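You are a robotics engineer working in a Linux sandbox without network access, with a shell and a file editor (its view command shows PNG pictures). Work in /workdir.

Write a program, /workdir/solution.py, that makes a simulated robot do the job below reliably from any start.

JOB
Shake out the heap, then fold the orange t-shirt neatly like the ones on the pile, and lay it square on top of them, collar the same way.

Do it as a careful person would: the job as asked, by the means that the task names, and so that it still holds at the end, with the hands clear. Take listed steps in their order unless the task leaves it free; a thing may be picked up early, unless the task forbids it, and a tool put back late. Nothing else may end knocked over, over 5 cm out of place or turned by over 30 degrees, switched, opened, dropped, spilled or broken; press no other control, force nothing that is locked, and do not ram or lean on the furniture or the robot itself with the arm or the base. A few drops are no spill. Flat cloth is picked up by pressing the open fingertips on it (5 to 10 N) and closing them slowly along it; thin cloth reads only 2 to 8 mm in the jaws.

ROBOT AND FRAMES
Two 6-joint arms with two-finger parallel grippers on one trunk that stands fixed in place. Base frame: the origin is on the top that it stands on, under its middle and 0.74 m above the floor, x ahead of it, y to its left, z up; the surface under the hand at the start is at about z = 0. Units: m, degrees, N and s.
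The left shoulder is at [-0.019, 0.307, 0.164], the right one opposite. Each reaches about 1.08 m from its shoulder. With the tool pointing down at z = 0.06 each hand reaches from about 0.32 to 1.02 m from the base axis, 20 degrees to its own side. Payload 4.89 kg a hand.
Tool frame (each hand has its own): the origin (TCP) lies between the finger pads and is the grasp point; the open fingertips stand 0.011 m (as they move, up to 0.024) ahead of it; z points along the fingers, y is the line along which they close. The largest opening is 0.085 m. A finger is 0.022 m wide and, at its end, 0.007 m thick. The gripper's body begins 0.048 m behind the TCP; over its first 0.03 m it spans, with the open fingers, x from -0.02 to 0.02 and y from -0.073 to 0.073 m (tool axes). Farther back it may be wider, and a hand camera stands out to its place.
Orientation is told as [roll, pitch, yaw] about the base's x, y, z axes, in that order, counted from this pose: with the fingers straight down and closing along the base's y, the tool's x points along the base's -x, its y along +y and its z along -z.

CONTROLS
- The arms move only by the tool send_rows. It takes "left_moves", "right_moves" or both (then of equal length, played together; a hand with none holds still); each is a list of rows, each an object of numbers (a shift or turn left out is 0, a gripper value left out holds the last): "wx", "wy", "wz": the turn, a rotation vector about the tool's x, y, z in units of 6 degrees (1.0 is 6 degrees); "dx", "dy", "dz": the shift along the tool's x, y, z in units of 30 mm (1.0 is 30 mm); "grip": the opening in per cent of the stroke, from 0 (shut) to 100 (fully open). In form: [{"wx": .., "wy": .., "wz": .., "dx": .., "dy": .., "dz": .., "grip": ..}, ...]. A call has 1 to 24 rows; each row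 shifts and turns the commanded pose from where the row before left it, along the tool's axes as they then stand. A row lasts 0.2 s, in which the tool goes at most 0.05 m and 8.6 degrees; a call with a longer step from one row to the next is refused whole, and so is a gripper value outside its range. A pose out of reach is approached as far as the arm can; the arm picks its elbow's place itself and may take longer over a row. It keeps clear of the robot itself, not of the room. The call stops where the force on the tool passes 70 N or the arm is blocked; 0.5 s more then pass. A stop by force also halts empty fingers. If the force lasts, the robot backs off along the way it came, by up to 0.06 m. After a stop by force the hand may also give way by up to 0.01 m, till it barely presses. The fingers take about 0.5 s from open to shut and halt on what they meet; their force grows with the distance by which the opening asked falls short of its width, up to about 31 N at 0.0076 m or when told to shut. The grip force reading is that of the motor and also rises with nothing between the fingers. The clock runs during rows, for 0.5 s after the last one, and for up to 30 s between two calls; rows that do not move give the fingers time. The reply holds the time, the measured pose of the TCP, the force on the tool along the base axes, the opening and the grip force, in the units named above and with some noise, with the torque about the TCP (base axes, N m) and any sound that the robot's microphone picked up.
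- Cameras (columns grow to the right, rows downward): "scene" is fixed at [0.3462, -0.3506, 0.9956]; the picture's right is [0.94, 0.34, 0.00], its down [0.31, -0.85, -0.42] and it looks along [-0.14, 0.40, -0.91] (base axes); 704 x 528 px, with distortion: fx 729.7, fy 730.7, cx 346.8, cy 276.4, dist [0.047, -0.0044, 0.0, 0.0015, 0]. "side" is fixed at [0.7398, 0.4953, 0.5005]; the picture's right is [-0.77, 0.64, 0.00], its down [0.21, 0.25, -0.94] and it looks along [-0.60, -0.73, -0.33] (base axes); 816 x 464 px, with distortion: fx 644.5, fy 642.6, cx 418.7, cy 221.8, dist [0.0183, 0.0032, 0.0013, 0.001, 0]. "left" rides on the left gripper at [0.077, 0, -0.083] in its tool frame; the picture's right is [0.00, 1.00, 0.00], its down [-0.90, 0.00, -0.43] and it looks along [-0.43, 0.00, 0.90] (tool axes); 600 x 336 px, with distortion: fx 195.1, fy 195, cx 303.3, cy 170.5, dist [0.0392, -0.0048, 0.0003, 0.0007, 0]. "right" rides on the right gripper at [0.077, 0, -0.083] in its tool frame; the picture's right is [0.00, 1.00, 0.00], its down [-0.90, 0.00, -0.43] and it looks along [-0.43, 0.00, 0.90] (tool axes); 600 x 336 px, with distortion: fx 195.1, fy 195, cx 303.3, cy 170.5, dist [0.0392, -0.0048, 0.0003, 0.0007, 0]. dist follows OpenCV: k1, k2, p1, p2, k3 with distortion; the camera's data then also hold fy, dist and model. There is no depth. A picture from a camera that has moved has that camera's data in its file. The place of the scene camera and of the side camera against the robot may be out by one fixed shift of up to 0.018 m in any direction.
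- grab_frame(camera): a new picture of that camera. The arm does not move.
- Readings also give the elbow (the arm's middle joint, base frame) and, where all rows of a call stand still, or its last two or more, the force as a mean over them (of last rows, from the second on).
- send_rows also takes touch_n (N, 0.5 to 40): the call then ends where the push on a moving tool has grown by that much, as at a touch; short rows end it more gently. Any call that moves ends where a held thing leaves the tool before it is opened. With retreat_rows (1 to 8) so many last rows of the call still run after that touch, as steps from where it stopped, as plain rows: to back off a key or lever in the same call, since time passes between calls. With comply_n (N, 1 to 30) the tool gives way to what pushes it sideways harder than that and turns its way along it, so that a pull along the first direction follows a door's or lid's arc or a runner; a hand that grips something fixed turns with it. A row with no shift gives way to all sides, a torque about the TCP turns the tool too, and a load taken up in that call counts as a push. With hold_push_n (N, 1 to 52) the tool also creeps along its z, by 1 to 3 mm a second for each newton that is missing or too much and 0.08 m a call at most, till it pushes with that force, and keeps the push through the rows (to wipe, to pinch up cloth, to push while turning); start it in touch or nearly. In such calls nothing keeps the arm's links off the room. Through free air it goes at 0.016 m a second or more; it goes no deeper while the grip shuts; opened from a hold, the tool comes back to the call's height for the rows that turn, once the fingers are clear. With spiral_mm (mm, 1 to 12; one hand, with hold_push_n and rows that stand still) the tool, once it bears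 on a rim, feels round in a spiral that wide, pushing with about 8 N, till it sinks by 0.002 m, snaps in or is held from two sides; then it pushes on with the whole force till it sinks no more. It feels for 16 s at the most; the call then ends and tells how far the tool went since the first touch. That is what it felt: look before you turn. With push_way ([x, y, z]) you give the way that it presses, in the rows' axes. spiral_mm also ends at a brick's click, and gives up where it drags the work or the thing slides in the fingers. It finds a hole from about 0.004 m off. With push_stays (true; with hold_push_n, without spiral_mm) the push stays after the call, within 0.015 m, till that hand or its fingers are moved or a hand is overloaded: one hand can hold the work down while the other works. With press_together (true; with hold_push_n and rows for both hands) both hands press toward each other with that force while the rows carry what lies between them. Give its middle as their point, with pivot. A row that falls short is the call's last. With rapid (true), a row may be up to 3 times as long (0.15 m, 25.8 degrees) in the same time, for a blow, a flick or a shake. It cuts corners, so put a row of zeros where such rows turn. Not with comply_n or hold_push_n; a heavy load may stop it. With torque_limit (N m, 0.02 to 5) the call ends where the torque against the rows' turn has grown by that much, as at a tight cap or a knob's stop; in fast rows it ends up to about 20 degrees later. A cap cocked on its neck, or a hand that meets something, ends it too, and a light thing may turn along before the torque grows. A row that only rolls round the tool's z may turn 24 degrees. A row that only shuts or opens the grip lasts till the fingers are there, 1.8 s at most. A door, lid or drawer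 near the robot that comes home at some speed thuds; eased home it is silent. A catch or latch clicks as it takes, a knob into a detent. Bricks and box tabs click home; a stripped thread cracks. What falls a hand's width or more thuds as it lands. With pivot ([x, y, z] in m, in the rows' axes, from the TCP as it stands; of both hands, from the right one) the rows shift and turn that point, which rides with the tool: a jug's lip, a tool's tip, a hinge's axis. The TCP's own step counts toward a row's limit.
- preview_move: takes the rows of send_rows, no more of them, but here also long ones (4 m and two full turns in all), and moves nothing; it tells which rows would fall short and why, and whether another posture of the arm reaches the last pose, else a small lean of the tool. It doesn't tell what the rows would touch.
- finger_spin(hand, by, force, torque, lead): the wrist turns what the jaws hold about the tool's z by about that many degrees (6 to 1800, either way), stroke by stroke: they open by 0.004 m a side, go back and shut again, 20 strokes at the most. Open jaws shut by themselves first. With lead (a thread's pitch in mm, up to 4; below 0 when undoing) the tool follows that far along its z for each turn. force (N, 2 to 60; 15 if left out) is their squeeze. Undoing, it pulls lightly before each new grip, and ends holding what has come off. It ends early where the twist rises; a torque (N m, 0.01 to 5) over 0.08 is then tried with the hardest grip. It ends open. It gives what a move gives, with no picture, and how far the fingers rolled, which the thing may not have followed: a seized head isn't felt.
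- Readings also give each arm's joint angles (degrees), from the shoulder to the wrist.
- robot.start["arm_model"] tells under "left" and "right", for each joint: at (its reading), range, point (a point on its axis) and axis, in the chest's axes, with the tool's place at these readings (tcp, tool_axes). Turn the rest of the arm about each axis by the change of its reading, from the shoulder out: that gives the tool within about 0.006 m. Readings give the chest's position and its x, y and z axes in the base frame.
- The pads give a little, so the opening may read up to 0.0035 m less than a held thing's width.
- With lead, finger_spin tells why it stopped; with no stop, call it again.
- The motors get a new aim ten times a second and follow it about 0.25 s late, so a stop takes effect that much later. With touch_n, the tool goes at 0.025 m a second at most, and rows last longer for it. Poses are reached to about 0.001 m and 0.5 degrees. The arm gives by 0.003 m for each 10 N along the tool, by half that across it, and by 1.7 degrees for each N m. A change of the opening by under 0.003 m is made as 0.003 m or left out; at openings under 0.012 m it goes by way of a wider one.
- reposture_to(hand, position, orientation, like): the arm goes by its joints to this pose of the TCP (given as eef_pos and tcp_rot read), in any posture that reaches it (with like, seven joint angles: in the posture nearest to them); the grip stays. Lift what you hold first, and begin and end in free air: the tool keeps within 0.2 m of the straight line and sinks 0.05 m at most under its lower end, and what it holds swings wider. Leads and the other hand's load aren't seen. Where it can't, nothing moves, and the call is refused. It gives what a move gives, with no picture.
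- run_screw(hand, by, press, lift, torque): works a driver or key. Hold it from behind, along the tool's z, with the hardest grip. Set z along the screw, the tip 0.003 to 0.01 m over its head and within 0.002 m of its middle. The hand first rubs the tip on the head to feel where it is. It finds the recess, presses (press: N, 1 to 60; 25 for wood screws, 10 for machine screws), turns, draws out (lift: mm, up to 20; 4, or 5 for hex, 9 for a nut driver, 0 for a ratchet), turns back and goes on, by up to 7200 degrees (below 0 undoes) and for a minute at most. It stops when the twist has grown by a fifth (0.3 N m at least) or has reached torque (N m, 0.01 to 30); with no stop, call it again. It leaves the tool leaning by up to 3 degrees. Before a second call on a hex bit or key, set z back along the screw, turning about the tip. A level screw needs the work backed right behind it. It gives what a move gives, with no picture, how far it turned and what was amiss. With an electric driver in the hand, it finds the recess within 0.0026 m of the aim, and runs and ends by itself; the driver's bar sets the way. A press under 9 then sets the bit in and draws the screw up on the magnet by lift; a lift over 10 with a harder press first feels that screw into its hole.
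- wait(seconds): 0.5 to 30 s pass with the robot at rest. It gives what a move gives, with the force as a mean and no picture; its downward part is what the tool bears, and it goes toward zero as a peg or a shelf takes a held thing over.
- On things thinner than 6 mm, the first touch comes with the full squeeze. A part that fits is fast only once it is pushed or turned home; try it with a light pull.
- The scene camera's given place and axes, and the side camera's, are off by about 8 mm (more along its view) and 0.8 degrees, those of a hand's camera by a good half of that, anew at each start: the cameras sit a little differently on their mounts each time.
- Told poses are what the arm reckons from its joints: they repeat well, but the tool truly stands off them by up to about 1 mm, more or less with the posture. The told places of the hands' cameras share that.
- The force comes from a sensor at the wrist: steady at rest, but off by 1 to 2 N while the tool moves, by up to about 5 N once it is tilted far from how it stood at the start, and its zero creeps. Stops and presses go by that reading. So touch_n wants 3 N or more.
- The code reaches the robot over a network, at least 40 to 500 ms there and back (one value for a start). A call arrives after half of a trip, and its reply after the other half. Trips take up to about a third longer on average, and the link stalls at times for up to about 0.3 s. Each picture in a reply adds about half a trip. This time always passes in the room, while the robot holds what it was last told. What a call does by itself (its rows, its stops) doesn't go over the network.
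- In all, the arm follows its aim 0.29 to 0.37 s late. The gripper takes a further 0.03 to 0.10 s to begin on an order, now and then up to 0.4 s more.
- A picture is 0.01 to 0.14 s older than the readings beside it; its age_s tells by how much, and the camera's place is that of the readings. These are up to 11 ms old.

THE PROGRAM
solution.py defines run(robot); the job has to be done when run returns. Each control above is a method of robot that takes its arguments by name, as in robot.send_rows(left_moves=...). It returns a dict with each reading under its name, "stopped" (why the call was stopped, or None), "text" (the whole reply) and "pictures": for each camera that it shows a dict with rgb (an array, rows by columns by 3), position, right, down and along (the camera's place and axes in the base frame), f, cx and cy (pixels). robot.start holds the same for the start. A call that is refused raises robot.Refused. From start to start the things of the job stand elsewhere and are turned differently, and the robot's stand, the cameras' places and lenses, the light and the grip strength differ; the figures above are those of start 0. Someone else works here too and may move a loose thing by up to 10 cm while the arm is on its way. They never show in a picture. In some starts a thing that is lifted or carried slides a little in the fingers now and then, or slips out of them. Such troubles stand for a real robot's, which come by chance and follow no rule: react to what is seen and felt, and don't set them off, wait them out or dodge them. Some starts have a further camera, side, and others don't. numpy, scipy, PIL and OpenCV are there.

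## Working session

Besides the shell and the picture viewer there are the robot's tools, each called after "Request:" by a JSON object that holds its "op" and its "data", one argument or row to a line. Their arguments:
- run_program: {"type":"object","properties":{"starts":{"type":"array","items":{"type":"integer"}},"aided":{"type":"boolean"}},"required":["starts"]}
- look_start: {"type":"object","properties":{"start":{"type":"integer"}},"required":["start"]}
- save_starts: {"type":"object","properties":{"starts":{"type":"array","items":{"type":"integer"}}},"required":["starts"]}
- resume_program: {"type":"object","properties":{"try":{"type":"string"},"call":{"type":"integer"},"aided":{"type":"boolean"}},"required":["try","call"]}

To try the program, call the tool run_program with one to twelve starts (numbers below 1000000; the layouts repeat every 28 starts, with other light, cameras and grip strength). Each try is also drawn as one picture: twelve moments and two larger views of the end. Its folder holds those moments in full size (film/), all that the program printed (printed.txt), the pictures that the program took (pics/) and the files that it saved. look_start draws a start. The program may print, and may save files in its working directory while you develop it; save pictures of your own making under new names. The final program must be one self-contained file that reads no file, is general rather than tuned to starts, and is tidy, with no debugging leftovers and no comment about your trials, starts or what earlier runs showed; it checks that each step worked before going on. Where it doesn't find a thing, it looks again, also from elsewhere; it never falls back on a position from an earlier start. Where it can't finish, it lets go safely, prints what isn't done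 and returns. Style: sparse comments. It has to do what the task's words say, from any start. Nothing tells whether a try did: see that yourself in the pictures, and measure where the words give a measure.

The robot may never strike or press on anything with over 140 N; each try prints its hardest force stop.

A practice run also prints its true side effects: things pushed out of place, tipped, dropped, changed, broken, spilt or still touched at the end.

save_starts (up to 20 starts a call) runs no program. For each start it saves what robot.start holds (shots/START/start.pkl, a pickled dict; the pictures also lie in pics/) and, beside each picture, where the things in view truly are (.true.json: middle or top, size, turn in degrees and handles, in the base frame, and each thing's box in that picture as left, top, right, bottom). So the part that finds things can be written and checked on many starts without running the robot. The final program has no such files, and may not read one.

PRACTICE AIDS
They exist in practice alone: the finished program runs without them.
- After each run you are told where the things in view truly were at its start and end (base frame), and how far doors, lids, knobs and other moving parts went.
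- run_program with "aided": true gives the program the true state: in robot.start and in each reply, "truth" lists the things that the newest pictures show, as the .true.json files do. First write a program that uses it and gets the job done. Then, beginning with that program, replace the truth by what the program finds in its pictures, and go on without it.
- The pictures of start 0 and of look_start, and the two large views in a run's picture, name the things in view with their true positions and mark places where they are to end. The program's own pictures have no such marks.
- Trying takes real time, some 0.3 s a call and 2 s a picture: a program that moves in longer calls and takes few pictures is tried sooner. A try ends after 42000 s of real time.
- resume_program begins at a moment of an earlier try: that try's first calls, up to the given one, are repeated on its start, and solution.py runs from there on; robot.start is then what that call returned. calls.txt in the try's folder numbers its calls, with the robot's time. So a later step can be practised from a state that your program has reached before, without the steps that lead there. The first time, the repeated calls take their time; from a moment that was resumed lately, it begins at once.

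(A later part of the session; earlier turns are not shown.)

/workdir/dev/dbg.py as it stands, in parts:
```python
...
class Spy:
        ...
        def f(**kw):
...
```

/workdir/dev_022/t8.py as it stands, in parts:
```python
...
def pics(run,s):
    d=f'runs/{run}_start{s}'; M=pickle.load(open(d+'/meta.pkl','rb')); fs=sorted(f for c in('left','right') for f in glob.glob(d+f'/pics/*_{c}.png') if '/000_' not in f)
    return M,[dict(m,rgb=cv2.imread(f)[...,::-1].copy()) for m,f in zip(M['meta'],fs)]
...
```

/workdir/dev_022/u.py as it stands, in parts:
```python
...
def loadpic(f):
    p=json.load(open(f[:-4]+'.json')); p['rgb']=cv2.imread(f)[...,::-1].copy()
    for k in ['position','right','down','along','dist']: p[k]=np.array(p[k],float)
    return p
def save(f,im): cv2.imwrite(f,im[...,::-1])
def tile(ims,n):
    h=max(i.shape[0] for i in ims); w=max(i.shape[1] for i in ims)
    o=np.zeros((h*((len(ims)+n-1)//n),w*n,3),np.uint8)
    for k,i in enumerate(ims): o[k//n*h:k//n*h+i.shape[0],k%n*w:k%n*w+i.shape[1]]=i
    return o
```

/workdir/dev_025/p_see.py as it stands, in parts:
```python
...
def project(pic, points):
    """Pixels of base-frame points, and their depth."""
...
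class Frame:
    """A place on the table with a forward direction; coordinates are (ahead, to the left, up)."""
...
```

```bash
cd /workdir; cat > dev/rx.py <<'EOF'
import sys
from t8 import *
d='runs/'+sys.argv[1]; n=int(sys.argv[2]); f=Frame((.441,.491),157); ims=[]
for c in ('left','right'):
  for fn in sorted(glob.glob(d+f'/pics/*_{c}.png'))[-n:]:
    p=loadpic(fn); r=.0013; a,b=np.meshgrid(np.arange(180,-180,-1)*r,np.arange(180,-180,-1)*r,indexing='ij')
    u,v=project(p,f(a,b,.062)); im=cv2.remap(p['rgb'],u.astype('f4'),v.astype('f4'),cv2.INTER_CUBIC)
    cv2.putText(im,fn.split('/')[-1][:-4],(6,20),0,.6,(255,0,0),2); ims.append(cv2.resize(p['rgb'],(390,220),interpolation=cv2.INTER_AREA))
for fn in sorted(glob.glob(d+'/pics/*_side.png')): ims.append(cv2.resize(loadpic(fn)['rgb'],(390,220),interpolation=cv2.INTER_AREA))
save('v/a.jpg',tile(ims,n))
EOF
python3 dev/rx.py 028_start2104 5
```

```text
(no output)
```

View /workdir/v/a.jpg

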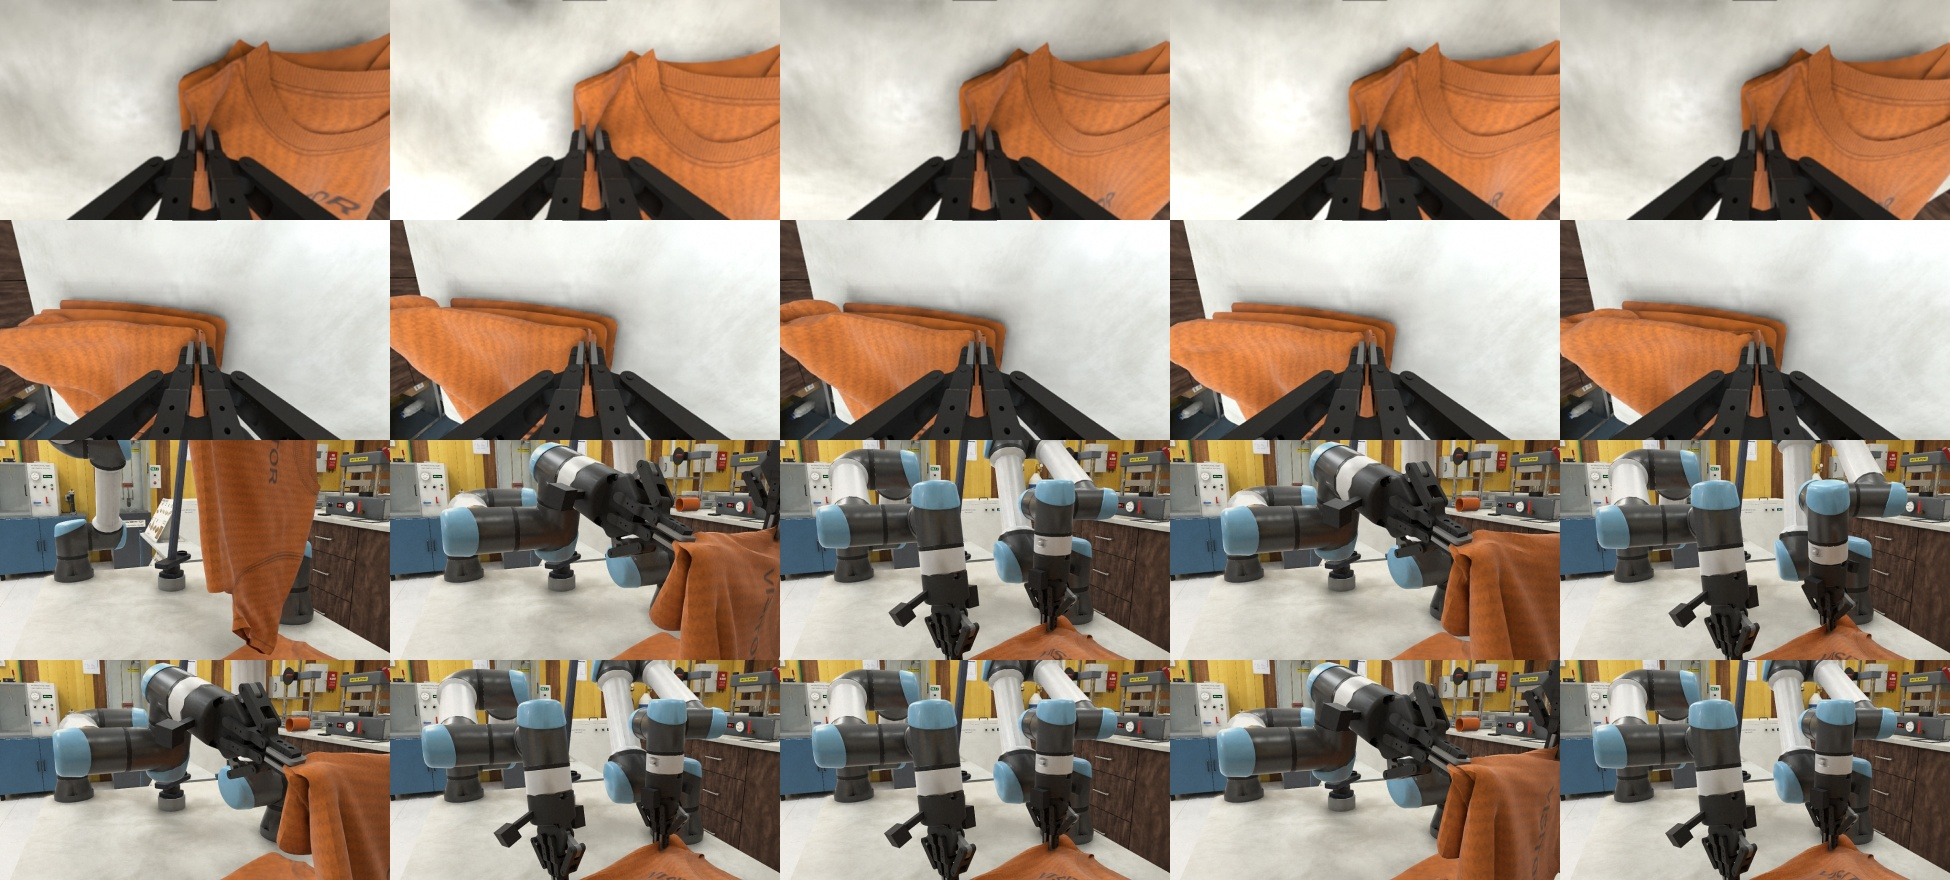

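```bash
cd /workdir && ls dev && cat dev/final.sh && cat dev/mk.sh && wc -l dev/p_*.py && cat dev/r4.py
```

```text
ch.py
ch2.py
chain.py
d1.py
d2.py
dbg.py
dg.py
e1.py
e2.py
e3.py
fin.py
final.sh
fl.py
fl2.py
hb.py
hf.py
hz.py
idx.py
jb.py
jd.py
lay.py
lib0.py
lo.py
m1.py
mk.sh
mk_r.py
mock.py
o1.py
o2.py
o3.py
off.py
ov.py
p_hand.py
p_job.py
p_kin.py
p_rig.py
p_rig_old.py
p_see.py
p_see_old.py
r1.py
r2.py
r2b.py
r3.py
r4.py
r5.py
raw.py
rp.py
rs_2100.py
rs_2102.py
rs_2103.py
rs_2104.py
rs_2106.py
rs_2110.py
rs_2112.py
rs_2115.py
rs_2117.py
rs_2120.py
rs_2123.py
rs_2126.py
rv.py
rw.py
rx.py
s2.py
s2028.py
sel.py
sel2.py
show.py
sol_006.py
sol_007.py
sol_008.py
sol_012.py
sol_013.py
sol_014.py
sol_017.py
sol_018.py
sol_021.py
sol_022.py
sol_025.py
sq.py
st.py
stage.py
t1.py
t10.py
t11.py
t12.py
t2.py
t3.py
t4.py
t5.py
t6.py
t7.py
t8.py
t9.py
tc.py
u.py
vis.py
#!/bin/bash
cd /workdir; cat dev/p_kin.py dev/p_rig.py dev/p_see.py dev/p_hand.py dev/p_job.py > solution.py
#!/bin/bash
# mk.sh exp [mock starts]
cd /workdir; e=$1; shift
cat dev/p_kin.py dev/p_rig.py $(ls dev/p_see.py 2>/dev/null) dev/p_hand.py dev/p_job.py dev/dbg.py > solution.py; echo "MOCK=__import__('os').environ.get('MOCK')" >> solution.py; cat dev/$e.py >> solution.py
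[ $# -gt 0 ] && MOCK=1 python3 dev/mock.py "$@"
exit 0
  213 dev/p_hand.py
  529 dev/p_job.py
  180 dev/p_kin.py
  279 dev/p_rig.py
  228 dev/p_rig_old.py
  226 dev/p_see.py
   39 dev/p_see_old.py
 1694 total
def restore2104(job):
    job.edge=0.4440; job.side=-1; job.near='left'; job.table=Frame((0,0),-46.00,job.side); job.middle=job.table(job.edge-.245,-.235); job.front=Frame(job.middle,0); job.rig.rim=job.table.ahead,job.edge
    job.top=0.0334; job.level=.0395; job.rig.bias[job.near]=np.array([-0.0039, -0.00149, -0.00104]); job.pile=Frame((0.44204,0.49059),156.284); job.size=np.array([0.3482, 0.2716]); job.mark=Frame((0.43471,0.49404),157.227); job.held=1
def restore2115(job):
    job.edge=0.4950; job.side=1; job.near='right'; job.table=Frame((0,0),45.00,job.side); job.middle=job.table(job.edge-.245,-.235); job.front=Frame(job.middle,0); job.rig.rim=job.table.ahead,job.edge
    job.top=0.0338; job.level=.0395; job.rig.bias[job.near]=np.array([-5e-05, 0.00138, -1e-05]); job.pile=Frame((0.57068,-0.23840),37.015); job.size=np.array([0.3493, 0.2717]); job.mark=Frame((0.57754,-0.23412),37.364); job.held=1
def run(robot):
    import pickle,traceback
    out=_sys.stdout; _sys.stdout=open('log.txt','w')
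    spy=Spy(robot); job=Job(spy); rig=job.rig; notes=[]
    restore2104(job); rig.forget()
    def snap(*cams):
        rig.send()
        for c in cams: spy.grab_frame(camera=c)
    bench=job.bench(); back=Frame(bench.origin,bench.angle+180)
    def note(tag,f=back):
        rig.send(); t=spy.tr; P=np.array(t['own_corners'][:2]+[t['neck']]+[rig.tip(h) for h in HANDS]); a,b=f.local(P)
        notes.append('%s '%tag+' '.join('%s(%.3f %.3f %.3f)'%(n,x,y,z) for n,x,y,z in zip('hHNLR',a,b,P[:,2]))+' top %.3f pull %.1f'%(t['top_z'],(rig.force('right')-rig.force('left'))@back.left/2))
    study,pinch,release=job.study,rig.pinch,rig.release
    def rel(*a): note('laid'); snap('scene'); release(*a)
    rig.release=rel
    try:
        job.study=lambda *a: back; rig.pinch=lambda *a,**k: None
        job.halve(bench); job.study,rig.pinch=study,pinch
        if MOCK: job.read_half=lambda p,b: (bench,.19,0); job.read_top=lambda *a: job.mark
        again(job.stack,bench); job.pat()
        m=job.study(job.near,job.pile.origin,lambda p: job.read_top(p,.025)); notes.append(str([spy.tr['top_z'],np.round(job.mark.local(m.origin),3),round(m.angle-job.mark.angle,1)])); notes.append(str(np.round(job.pile.local(np.array(spy.tr['corners'])),3)))
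    except Exception as e:
        traceback.print_exc(file=_sys.stdout); notes.append('FAILED %r'%e)
    _sys.stdout.close(); _sys.stdout=out; print('\n'.join(notes))
```

```bash
cd /workdir && cat dev/p_job.py
```

```text
# ------------------------------------------------------------------- the job

HALF_FOLD = 0.195   # from the print to the half fold
SIDE_FOLD = 0.14    # from the shirt's middle to each side fold
REACH = 1.095       # from a shoulder to the fingertips, stretched out
INK = 0.11          # least contrast of the print


def again(step, *args):
    """Repeat a step, which looks anew each time, while its pinch misses."""
    for _ in range(3):
        with contextlib.suppress(Missed):
            return step(*args)
    raise Failed("the cloth could not be pinched")


class Job:
    def __init__(self, robot):
        self.rig = Hands(robot)
        self.left_to_do = "the shirt is neither shaken out, folded nor on the pile"
        self.keeper, self.on_pile = "left", False

    # -- finding the things

    def pile_corners(self, margin=0.0):
        return self.pile(*np.array([[1, 1, -1, -1], [1, -1, 1, -1]]) * (self.size[:, None] / 2 + margin))

    def chart(self, pic, z=0.004, overhang=0.0):
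        """A picture on the table's plane, without the pile and without what lies past the edge."""
        chart = Chart(pic, z)
        eye, corners = at(pic["position"]), self.pile_corners(0.015)
        outline = np.vstack([corners, eye + (corners - eye) * pic["position"][2] / (pic["position"][2] - self.top)])
        hidden = np.zeros(GRID.shape[:2], np.uint8)
        cv2.fillConvexPoly(hidden, cv2.convexHull(((outline[:, :2] - GRID[0, 0]) / CELL)[:, ::-1].astype(np.int32)), 1)
        free = (hidden == 0) & (self.table.local(GRID)[0] < self.edge + overhang)
        chart.cloth, chart.seen, chart.bare = chart.cloth & free, chart.seen & free, chart.bare & free
        return chart

    def shirt(self, pic, z=0.004, region=True):
        found = patches(merged([self.chart(pic, z)])[0] & region)
        if not found:
            raise OutOfReach("the shirt is not in view")
        return found[0]

    def study(self, hand, place, read):
        """Read a picture of a place; if it does not show what it should, look again from elsewhere."""
        rig, out = self.rig, bearing(place - self.rig.arm[hand].base)
        rig.park(OTHER[hand])
        try:
            return read(rig.view(hand, place))
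        except NotSeen:
            return read(rig.view(hand, place - 0.06 * heading(out), out + np.array([45, -45])))

    def survey(self):
        rig, pics = self.rig, []
        for retry, place in enumerate(((0.36, 0.2, 0.45), (0.46, 0.25, 0.55), (0.3, 0.3, 0.6))):
            spots = {h: np.array(place) * [1, rig.arm[h].side, 1] for h in HANDS}
            yaws = {h: bearing(spots[h] - rig.arm[h].base) for h in HANDS}
            with contextlib.suppress(Failed):
                rig.travel({h: (spots[h], spin(heading(yaws[h] - 90), -10) @ down(yaws[h])) for h in HANDS})
                pics += [rig.photo(h) for h in HANDS]
                pile = self.read_table(pics)
                self.gauge(pile - 0.04 * retry * unit(pile))
                return self.feel_top()
            rig.forget()
        raise Failed("the table's edge, the pile and the heap were not all found")

    def read_table(self, pics):
        """Find the table's free edge and the heap; gives the pile's rough place."""
        found = patches(merged([Chart(pic, 0.03) for pic in pics[-2:]])[0], 0.015)
        if len(found) < 2:
            raise NotSeen("the pile and the heap are not both in view")
        contrast, normal, self.edge = table_edge([Chart(pic, 0.0) for pic in pics], GRID[found[0] | found[1]])
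        if contrast < 0.006:
            raise NotSeen("the table's edge does not stand out")
        pile, self.heap = (at(GRID[patch].mean(0)) for patch in found[:2])
        self.side = 1 if np.cross(pile, normal)[2] > 0 else -1
        self.near = "right" if self.side > 0 else "left"
        self.table = Frame((0, 0), bearing(normal), self.side)
        self.middle = self.table(self.edge - 0.245, -0.235)
        self.front = Frame(self.middle, 0)
        self.rig.rim = normal, self.edge
        return pile

    def outline(self, pic):
        chart = Chart(pic, self.top)
        for patch in patches(chart.cloth, 0.05):
            misfit, frame, length, width = fit_folded(chart.cloth, chart.bare, patch)
            contrast, mark = find_print(chart, patch, frame.angle + np.arange(-8, 9, 2))
            if misfit < 0.006 and contrast > INK:
                return frame, np.array([length, width]), mark
        raise NotSeen("the pile was not recognised")

    def gauge(self, place):
        """Measure the pile from three sides, which also gives its height and the camera's own error."""
        rig, hand = self.rig, self.near
        self.top, rig.bias[hand] = 0.03, np.zeros(3)
        out = bearing(place - rig.arm[hand].base)
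        rig.park(OTHER[hand])
        first = rig.view(hand, place, out + self.side * np.array([90, 75, 60]))
        p, axes = rig.pose[hand]
        aside = [{hand: (p + 0.16 * heading(out + turn), axes)} for turn in (180, 135, -135, 0, 90, -90)]
        rig.travel(next(filter(rig.joints, aside), aside[0]))
        second = rig.photo(hand)
        eyes = at(first["position"] - second["position"])
        marks = self.outline(first)[2].origin - self.outline(second)[2].origin
        shrink = eyes @ eyes / (eyes @ (eyes - marks))
        self.top = float(np.clip(first["position"][2] - shrink * (first["position"][2] - self.top), 0.015, 0.1))
        third = rig.view(hand, place, out - self.side * np.array([90, 75, 60]))
        error = self.outline(third)[0].origin - self.outline(first)[0].origin
        rig.bias[hand] = np.linalg.lstsq((axes - rig.pose[hand][1])[:2], error[:2], rcond=0.2)[0]
        self.pile, self.size, self.mark = self.outline(rig.unbiased(hand, third))
        self.held = 1 if self.pile.left @ self.pile.origin < 0 else -1

    def feel_top(self):
        """The pile's height by touch, which is surer than by sight."""
        level = self.rig.touch(self.near, self.pile.origin, self.top + 0.03, self.top - 0.015)
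        self.level = np.clip(level, self.top - 0.01, self.top + 0.015)

    def read_top(self, pic, above=0.0):
        """The print that lies uppermost on the pile."""
        chart = Chart(pic, self.top + above)
        contrast, mark = find_print(chart, self.mark.box(-0.13, 0.13, -0.13, 0.13), self.mark.angle + np.arange(-30, 31, 2))
        if contrast < INK:
            raise NotSeen("no print shows on top of the pile")
        return mark

    def track_pile(self):
        """Look whether the pile still lies where it lay, and follow it if not."""
        mark = self.study(self.near, self.pile.origin, self.read_top)
        turn = mark.angle - self.mark.angle
        if np.linalg.norm(mark.origin - self.mark.origin) > 0.009 or abs(turn) > 2.5:
            self.pile, self.mark = Frame(mark(*self.mark.local(self.pile.origin)), self.pile.angle + turn), mark

    def find_heap(self, hand):
        self.rig.park(OTHER[hand])
        for place in (self.heap, self.middle, self.table(0.1, -0.4), self.table(0.25, 0.1)):
            with contextlib.suppress(Failed):
                return self.shirt(self.rig.view(hand, place), 0.012)
        raise Failed("the shirt was not found on the table")

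    # -- shaking out

    def pinch_tip(self, hand, patch, merit, bite, width):
        """Pinch the best tip of a patch that the hand can get at."""
        merit = merit.copy()
        for _ in range(6 * patch.any()):
            tip, out = extreme(patch, merit)
            spot = tip - bite * out
            fingers = spot + np.outer([-1, 1], out) * (width / 2 + 0.005)
            off_pile = (np.abs(self.pile.local(fingers)) - self.size[:, None] / 2).max(0).min()
            if off_pile > 0.012 and self.table.local(tip)[0] < self.edge - 0.02:
                with contextlib.suppress(OutOfReach):
                    return self.rig.pinch({hand: (spot, out)}, width)
            merit[np.linalg.norm(GRID - tip[:2], axis=2) < 0.05] = merit.min()
        raise OutOfReach("the cloth lies out of reach")

    def take_heap(self):
        """Pinch the part of the shirt that sticks out most."""
        patch = self.find_heap(self.keeper)
        self.heap = at(GRID[patch].mean(0))
        thickest = CELL * ndimage.distance_transform_edt(patch).max()
        merit = CELL * ndimage.distance_transform_edt(~morph(patch, cv2.MORPH_OPEN, min(0.065, 0.8 * thickest)))
        self.pinch_tip(self.keeper, patch, merit, 0.014, 0.07)

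    def take_back(self):
        """Pinch the shirt on the pile by a shoulder."""
        hand, frame = "right" if self.held > 0 else "left", self.pile
        with contextlib.suppress(NotSeen):
            frame = self.study(self.near, self.pile.origin, lambda pic: self.read_top(pic, 0.025))
        self.rig.park(OTHER[hand])
        self.rig.pinch({hand: (frame(0.1, 0.08 * self.held, self.level), frame.left)}, feel=True)

    def get_hold(self):
        """Have the shirt in just one hand, the keeper."""
        rig = self.rig
        if not any(rig.holds(h) for h in HANDS):
            for hand in HANDS:
                rig.free(hand)
            if self.on_pile:
                again(self.take_back)
            else:
                with contextlib.suppress(NotSeen):
                    self.track_pile()
                again(self.take_heap)
        self.on_pile, self.heap = False, self.middle
        if not rig.holds(self.keeper):
            self.keeper = OTHER[self.keeper]
        rig.free(OTHER[self.keeper])

    def take_tip(self):
        """Shake the shirt in one hand, trail it on the table, and pinch its end with the other."""
        rig, hand, other = self.rig, self.keeper, OTHER[self.keeper]
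        way = Frame(self.middle, 55 * rig.arm[hand].side, rig.arm[hand].side)

        def trail(back, height, end):
            rig.park(other)
            rig.carry({hand: at(rig.tip(hand), max(rig.tip(hand)[2] + 0.02, 0.13))}, {hand: way(-0.02, 0, 0.82)}, speed=0.4)
            rig.shake((hand,))
            rig.carry({hand: way(back, 0, height)}, speed=0.3)
            rig.settle()
            rig.carry({hand: way(end - 0.16, 0, 0.27)}, {hand: way(end, 0, 0.245)})
            again(pinch_end)

        def pinch_end():
            pic = rig.view(other, way(-0.1), avoid=capsules((way(-0.1), rig.tip(hand), 0.07)))
            merit = np.linalg.norm(GRID - rig.tip(hand)[:2], axis=2) - 0.45 * way.local(GRID)[1]
            self.pinch_tip(other, self.shirt(pic, region=way.box(-0.4, 0.4, -0.25, 0.25)), merit, 0.012, 0.045)

        try:
            trail(-0.26, 0.78, 0.46)
        except OutOfReach:
            trail(-0.24, 0.58, 0.27)

    def lower_end(self, *pics):
        """What lies on the table in front of the hands, and where the table is bare."""
        cloth, bare = merged([self.chart(pic) for pic in pics])
        cloth &= self.front.box(-0.25, 0.12, -0.36, 0.36)
        return np.any([np.zeros_like(cloth), *patches(cloth, 0.003)], 0), bare

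    def lay_out(self):
        """Stretch and shake the shirt, and draw its lower end over the table; gives its width and how that end lies."""
        rig = self.rig
        rig.lift(HANDS, 0.1)
        rig.bring(self.front, min(rig.span()[1], 0.62), (0.05, 0.6), speed=0.35)
        width = rig.stretch()
        rig.shake(HANDS)
        rig.bring(self.front, width, (-0.1, 0.535), (0.1, 0.345), (0.22, 0.305))
        return width, *self.lower_end(*(rig.photo(h) for h in HANDS))

    def regrasp(self, merit):
        """While the keeper holds on, the other hand lets go and takes a tip of the lower end."""
        rig, hand = self.rig, OTHER[self.keeper]
        rig.release((hand,), 0.06)
        again(lambda: self.pinch_tip(hand, self.lower_end(rig.view(hand, self.front(-0.05)))[0], merit, 0.02, 0.055))

    def take_lowest(self):
        """Held diagonally, the shirt hangs short, with a sleeve lowest."""
        rig, front, other = self.rig, self.front, OTHER[self.keeper]
        side, (a, b) = rig.arm[other].side, front.local(GRID)
        rig.bring(front, rig.span()[1], (0.08, 0.55), (-0.09, 0.47), (0.05, 0.28))
        rig.carry({other: front(0.14, 0.2 * side, 0.09), self.keeper: front(0.2, -0.3 * side, 0.23)})
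        self.regrasp(0.25 * side * b - a - np.maximum(side * b - 0.1, 0))

    def take_next(self):
        """Keep the newer hold, and take the corner that hangs below it."""
        rig, front, other = self.rig, self.front, self.keeper
        side, (a, b), apart = rig.arm[other].side, front.local(GRID), min(rig.span()[1] - 0.03, 0.52)
        self.keeper = OTHER[other]

        def pair(ahead, aside, height, lead, rise):
            place = front(ahead, aside * side, height)
            return {self.keeper: place, other: place + apart * unit([lead, side, rise])}

        rig.bring(front, apart, (0.06, 0.68), speed=0.3)
        rig.carry(pair(-0.1, 0.08, 0.68, 0.25, 0.12))
        rig.settle()
        rig.carry(pair(0.1, -0.14, 0.39, 0.2, 0.1), pair(0.2, -0.28, 0.24, -0.1, -0.28))
        self.regrasp(-0.4 * side * b - a)

    def read_hem(self, pic):
        corners = find_hem(*self.lower_end(pic))
        if not corners:
            raise NotSeen("the hem does not lie straight")
        return corners

    def take_hem(self):
        def pinch_corners():
            left, right = self.study(OTHER[self.near], self.front(-0.05), self.read_hem)
            hem = Frame(right, bearing(left - right) - 90)
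            spots = {"left": Frame(left, hem.angle)(0.016, -0.022), "right": hem(0.016, 0.022)}
            self.rig.pinch({h: (spots[h], hem.ahead) for h in HANDS})

        self.rig.bring(self.front, 0.3, (0.16, 0.18))
        self.rig.bring(self.front, 0.26, (0.14, 0.08))
        self.rig.release(HANDS, 0.06)
        again(pinch_corners)
        self.rig.lift(HANDS, 0.1)

    def change_hands(self):
        """Turn the shirt round: lay both held corners down in a row, and take each with the other hand."""
        rig, row = self.rig, Frame(self.front(0.07), 90 * self.side)
        rig.bring(Frame(self.front(0.02), 70 * self.side), 0.28, (0.15, 0.72), speed=0.3)
        rig.bring(Frame(self.front(-0.07), 80 * self.side), 0.22, (0.23, 0.72), (0.23, 0.27))
        rig.bring(row, 0.24, (0.04, 0.05), (-0.012, 0.015))
        corners = {OTHER[h]: (at(rig.tip(h)) + 0.012 * row.ahead, row.ahead) for h in HANDS}
        rig.release(HANDS, 0.04)
        for hand in HANDS:
            rig.park(hand)
        rig.pinch(corners)

    def lane(self):
        """The strip beside the pile in which the shirt is laid flat: a frame on the table's edge, and where it begins."""
        beside = -self.table.local(self.pile_corners())[1].max()
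        return Frame(self.table(self.edge, -np.clip(beside - 0.265, 0.17, 0.235)), self.table.angle), max(-0.395, 0.05 - self.edge)

    def lay_chest(self):
        """Shake the shirt by its hem and lay its far half down; tells whether the print shows."""
        rig, (lane, back) = self.rig, self.lane()
        width = min(rig.span()[1], 0.43) - 0.005
        rig.bring(lane, width, (back + 0.14, 0.73), speed=0.35)
        rig.shake(HANDS)
        rig.settle()
        rig.bring(lane, width, (back, 0.69), (back, 0.66), (-0.08, 0.39), (0, 0.32))
        chest, angles = lane.box(back + 0.05, back + 0.26, -0.09, 0.09), lane.angle + np.arange(-14, 15, 2)
        return any(find_print(self.chart(rig.photo(h)), chest, angles)[0] > INK for h in (self.near, OTHER[self.near]))

    def open_out(self):
        """Go from corner to corner till the shirt is held by its hem, print up."""
        rig, turn = self.rig, False
        for count in range(8):
            width, cloth, bare = self.lay_out()
            wide, hem_shows = cloth.sum() * CELL ** 2 > 0.04, find_hem(cloth, bare)
            by_sleeves = hem_shows and width > 0.54
            if by_sleeves:
                self.take_hem()
            by_hem = by_sleeves or (wide and not hem_shows and 0.36 < width < 0.51)
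            if by_hem and self.lay_chest():
                return
            turn = by_hem and not turn
            if turn:
                self.change_hands()
            elif wide:
                self.take_next()
            elif width > 0.63:
                self.take_lowest()
            else:
                break
        rig.bring(self.front, min(rig.span()[1], 0.4), (0.08, 0.42))
        rig.send()
        # The trail's end is a surer corner than the hold before it or a tip taken after it.
        self.keeper = self.keeper if count else OTHER[self.keeper]
        raise Failed("the shirt did not open out")

    def lay_flat(self):
        """Draw the shirt out flat, and leave it with its hem over the table's edge."""
        rig, (lane, back), width = self.rig, self.lane(), self.rig.span()[1]
        rig.bring(lane, width, (0.15, 0.19))
        with contextlib.suppress(Failed):
            rig.bring(lane, width, (0.25, 0.09))
        rig.pause(3)
        rig.settle()
        # The shirt is longer than the table is deep: with the collar tucked under, little enough overhangs.
        rig.bring(lane, width, (0.15, 0.2), (-0.03, 0.45), (back + 0.16, 0.72), speed=0.35)
        rig.settle()
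        rig.bring(lane, width, (back + 0.12, 0.7), (back, 0.595), speed=0.2)
        rig.settle()
        rig.bring(lane, width, (back + 0.25, 0.375), (0.15, 0.09), (0.085, -0.1))
        rig.release(HANDS, 0.05, 0.25)

    # -- folding

    def read_flat(self, pic, lane):
        """The frame in the middle of the line for the half fold, looking to the hem."""
        chart = self.chart(pic)
        contrast, mark = find_print(chart, lane.box(-0.45, -HALF_FOLD - 0.02, -0.08, 0.08), lane.angle + np.arange(-14, 15, 2))
        if contrast < INK:
            raise NotSeen("the shirt does not lie straight with its print up")
        return centred(chart, Frame(mark.origin + HALF_FOLD * lane.ahead, mark.angle), np.arange(-0.04, 0.05, 0.008))

    def bench(self):
        """Where the half-folded shirt fits best between mast, pile, arms and table edge."""
        angle = self.table.angle + (self.side * 65 if self.held == self.side else 180)
        base = self.rig.arm[self.near].base
        body = np.mgrid[0:0.33:7j, -BODY:BODY:9j].reshape(2, -1)

        def margin(frame):
            a, b = frame.local((0.025, 0))
            ends = np.abs(self.pile.local(frame(*body))) - self.size[:, None] / 2
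            return min(np.hypot(max(a - 0.37, 0), max(abs(b) - BODY, 0)) - 0.06,
                       np.linalg.norm(np.maximum(ends, 0), axis=0).min() - 0.02,
                       min(self.edge - self.table.local(frame(0, side * 0.17))[0] for side in (1, -1)),
                       (self.edge + 0.07 - max(self.table.local(frame(0.3, side * BODY))[0] for side in (1, -1))) / 2,
                       min(np.linalg.norm((frame(0, side * 0.19) - base)[:2]) for side in (1, -1)) - 0.265)

        return max((Frame((x, y), angle) for x in np.arange(0.25, 0.55, 0.01) for y in np.arange(-0.3, 0.3, 0.01)), key=margin)

    def halve(self, bench):
        """Lift the shirt by the line of its half fold and lay it down with the collar half on top."""
        rig, (lane, _) = self.rig, self.lane()
        crease = self.study(self.near, lane(-0.22), lambda pic: self.read_flat(pic, lane))
        back, taut, hang = Frame(bench.origin, bench.angle + 180), 0.41, HALF_FOLD + 0.16

        def fold():
            rig.bring(rig.span()[0], taut, (-0.01, 0.08), (-0.03, hang + 0.08), speed=0.3, square=False)
            rig.settle()
            rig.bring(back, taut, (-0.2, hang + 0.1), speed=0.3, square=False)
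            rig.shake(HANDS, 1, 0.08)
            rig.bring(back, taut, (-hang - 0.04, hang + 0.04), square=False)
            rig.pause(5)
            rig.settle()
            # Both halves touch down early and are dragged a little, so that neither keeps any slack.
            rig.bring(back, taut, (-hang - 0.035, hang), (0.008 - hang, hang - 0.045), (-0.22, 0.22), (-0.1, 0.11),
                      (-0.035, 0.025), (-0.012, 0.012), speed=0.2, square=False)

        rig.pinch({h: (crease(0, rig.arm[h].side * (taut / 2 - 0.01)), crease.ahead) for h in HANDS}, play=10, then=fold)
        fold()
        rig.release(HANDS, 0.04)

    def read_half(self, pic, bench):
        """A frame in the middle of the folded end that looks to the print, the way to the print, and the end's slant."""
        chart = self.chart(pic, 0.006, 0.05)
        contrast, mark = find_print(chart, bench.box(0.1, 0.27, -0.08, 0.08), bench.angle + np.arange(-14, 15, 2))
        across = np.arange(-0.16, 0.161, 0.01)
        line = line_fit(across, 0.08 + border(chart, mark(np.full_like(across, -0.08), across), -mark.ahead, 0.2))
        if contrast < INK or line is None or abs(line[0] - HALF_FOLD) > 0.03 or abs(line[1]) > 0.16:
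            raise NotSeen("the half fold did not come out flat and square")
        angle = mark.angle + np.degrees(line[1]) * 2 / 3
        return Frame(mark.origin - line[0] * heading(angle), angle), line[0], line[1] / 3

    def stack(self, bench):
        """Lift the shirt by the line of one side fold; laying it on the pile folds both sides under."""
        rig, held, top = self.rig, self.held, self.level
        half, to_print, slant = self.study(self.near, bench(0.17, 0.03 * held), lambda pic: self.read_half(pic, bench))
        collar, inset, width = "left" if held > 0 else "right", 0.02 - slant * held * SIDE_FOLD, 0.25
        spots = {collar: half(inset + width, held * SIDE_FOLD), OTHER[collar]: half(inset, held * SIDE_FOLD)}
        by_print = self.pile.local(self.mark.origin)[0] - to_print
        middle = (by_print - self.size[0] / 2) / 2 + inset + width / 2 + 0.001
        lane = Frame(self.pile(middle, -held * self.size[1] / 2), self.pile.angle - 90 * held)
        hang, over = 0.247, {collar: 0.015, OTHER[collar]: 0.031}

        def within_reach(h, ahead, height, aside=0.0):
            places = lane(ahead - np.arange(0, 0.2, 0.002), np.full(100, rig.arm[h].side * width / 2 + aside), top + height)
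            return places[(np.linalg.norm(places - rig.arm[h].base, axis=1) < REACH).argmax()]

        # Where a hand cannot reach the far edge, the cloth is swung there, and drifts to that hand's side.
        lacks = {h: over[h] - lane.local(within_reach(h, over[h], hang + over[h]))[0] for h in HANDS}
        short, drift = max(lacks.values()), 0.26 * (lacks["left"] - lacks["right"])

        def outward(by):
            return {h: within_reach(h, over[h] - by, hang + over[h] + by, -drift) for h in HANDS}

        def homeward(t, bow):
            ahead, height = (0.019 - self.size[1]) * t, 0.028 * t + bow
            return {h: within_reach(h, ahead + over[h] * (1 - t), height + (hang + over[h]) * (1 - t), drift * (t - 1)) for h in HANDS}

        def fold():
            rig.bring(rig.span()[0], width, (0.02, 0.1), (0.08, 0.56), speed=0.3, square=False)
            rig.shake(HANDS, 1, 0.06)
            rig.settle()
            rig.bring(lane, width, (-0.22, top + 0.53), square=False)
            rig.pause(7)
            rig.settle()
            rig.carry(outward(0.21), *([outward(short)] if short > 0.004 else []), outward(0), speed=max(0.16, 7 * short), square=False)
            rig.pause(4)
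            rig.settle()
            rig.carry(homeward(0.2, -0.0105), homeward(0.5, 0.0075), homeward(0.8, 0.015), homeward(1, 0), speed=0.12, square=False)

        rig.pinch({h: (spots[h], half.left) for h in HANDS}, play=10, then=fold, thick=collar)
        fold()
        rig.send()
        self.on_pile = True
        rig.release(HANDS, 0.04, 0.12)

    def pat(self):
        """Pat down both side folds, working towards the folded end, whose corners stand up."""
        self.rig.park(OTHER[self.near])
        along = np.array([0.27, 0.21, 0.16, 0.12, 0.09, 0.065, 0.04, 0.015]) - self.size[0] / 2
        for side in (-self.held, self.held):
            with contextlib.suppress(Failed):
                self.rig.dab(self.near, self.pile(along, side * (self.size[1] / 2 - 0.045), self.level + 0.015))

    def check(self, pic):
        """The print has to lie over that of the pile, with no cloth beyond the pile's outline."""
        mark, (a, b) = self.read_top(pic, 0.025), self.size / 2 + 0.03
        around = self.pile.box(-a - 0.08, a + 0.08, -b - 0.08, b + 0.08) & ~self.pile.box(-a, a, -b, b)
        beyond = patches(Chart(pic, self.top + 0.025).cloth & around, 0.0004)
        if np.abs(self.mark.local(mark.origin)).max() > 0.028 or abs(mark.angle - self.mark.angle) > 8 or beyond:
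            raise NotSeen("the shirt does not lie neat and square on the pile")

    # -- the whole

    def attempt(self):
        self.get_hold()
        self.left_to_do = "the shirt is neither shaken out, folded nor on the pile"
        self.take_tip()
        self.open_out()
        self.lay_flat()
        self.left_to_do = "the shirt is not folded and not on the pile"
        bench = self.bench()
        again(self.halve, bench)
        self.track_pile()
        again(self.stack, bench)
        self.left_to_do = "the shirt is on the pile, but not neatly"
        self.pat()
        self.study(self.near, self.pile.origin, self.check)

    def let_go(self):
        """Set down whatever is held in the middle of the table, and clear the hands away."""
        rig = self.rig
        with contextlib.suppress(Failed):
            rig.forget()
            for hand in [h for h in HANDS if rig.holds(h)][:1]:
                rig.free(OTHER[hand])
                rig.park(OTHER[hand])
                rig.carry({hand: rig.tip(hand) + 0.15 * UP}, {hand: at(self.middle, 0.8)}, {hand: at(self.middle, 0.12)})
                rig.send()
        for hand in HANDS:
            with contextlib.suppress(Failed):
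                rig.forget()
                rig.free(hand)
                rig.park(hand)
                rig.send()

    def run(self):
        self.survey()
        for setbacks in itertools.count(1):
            began = self.rig.clock()
            try:
                return self.attempt()
            except Failed as trouble:
                if setbacks > 15 or self.rig.clock() > 1000:
                    raise
                print("Starting over:", trouble)
            if self.rig.clock() < began + 8 or setbacks % 7 == 0:
                self.let_go()
                self.keeper = OTHER[self.keeper]
            self.rig.forget()


def run(robot):
    job = Job(robot)
    try:
        job.run()
    except Failed as trouble:
        job.let_go()
        print(f"Not done: {job.left_to_do} ({trouble}).")
```

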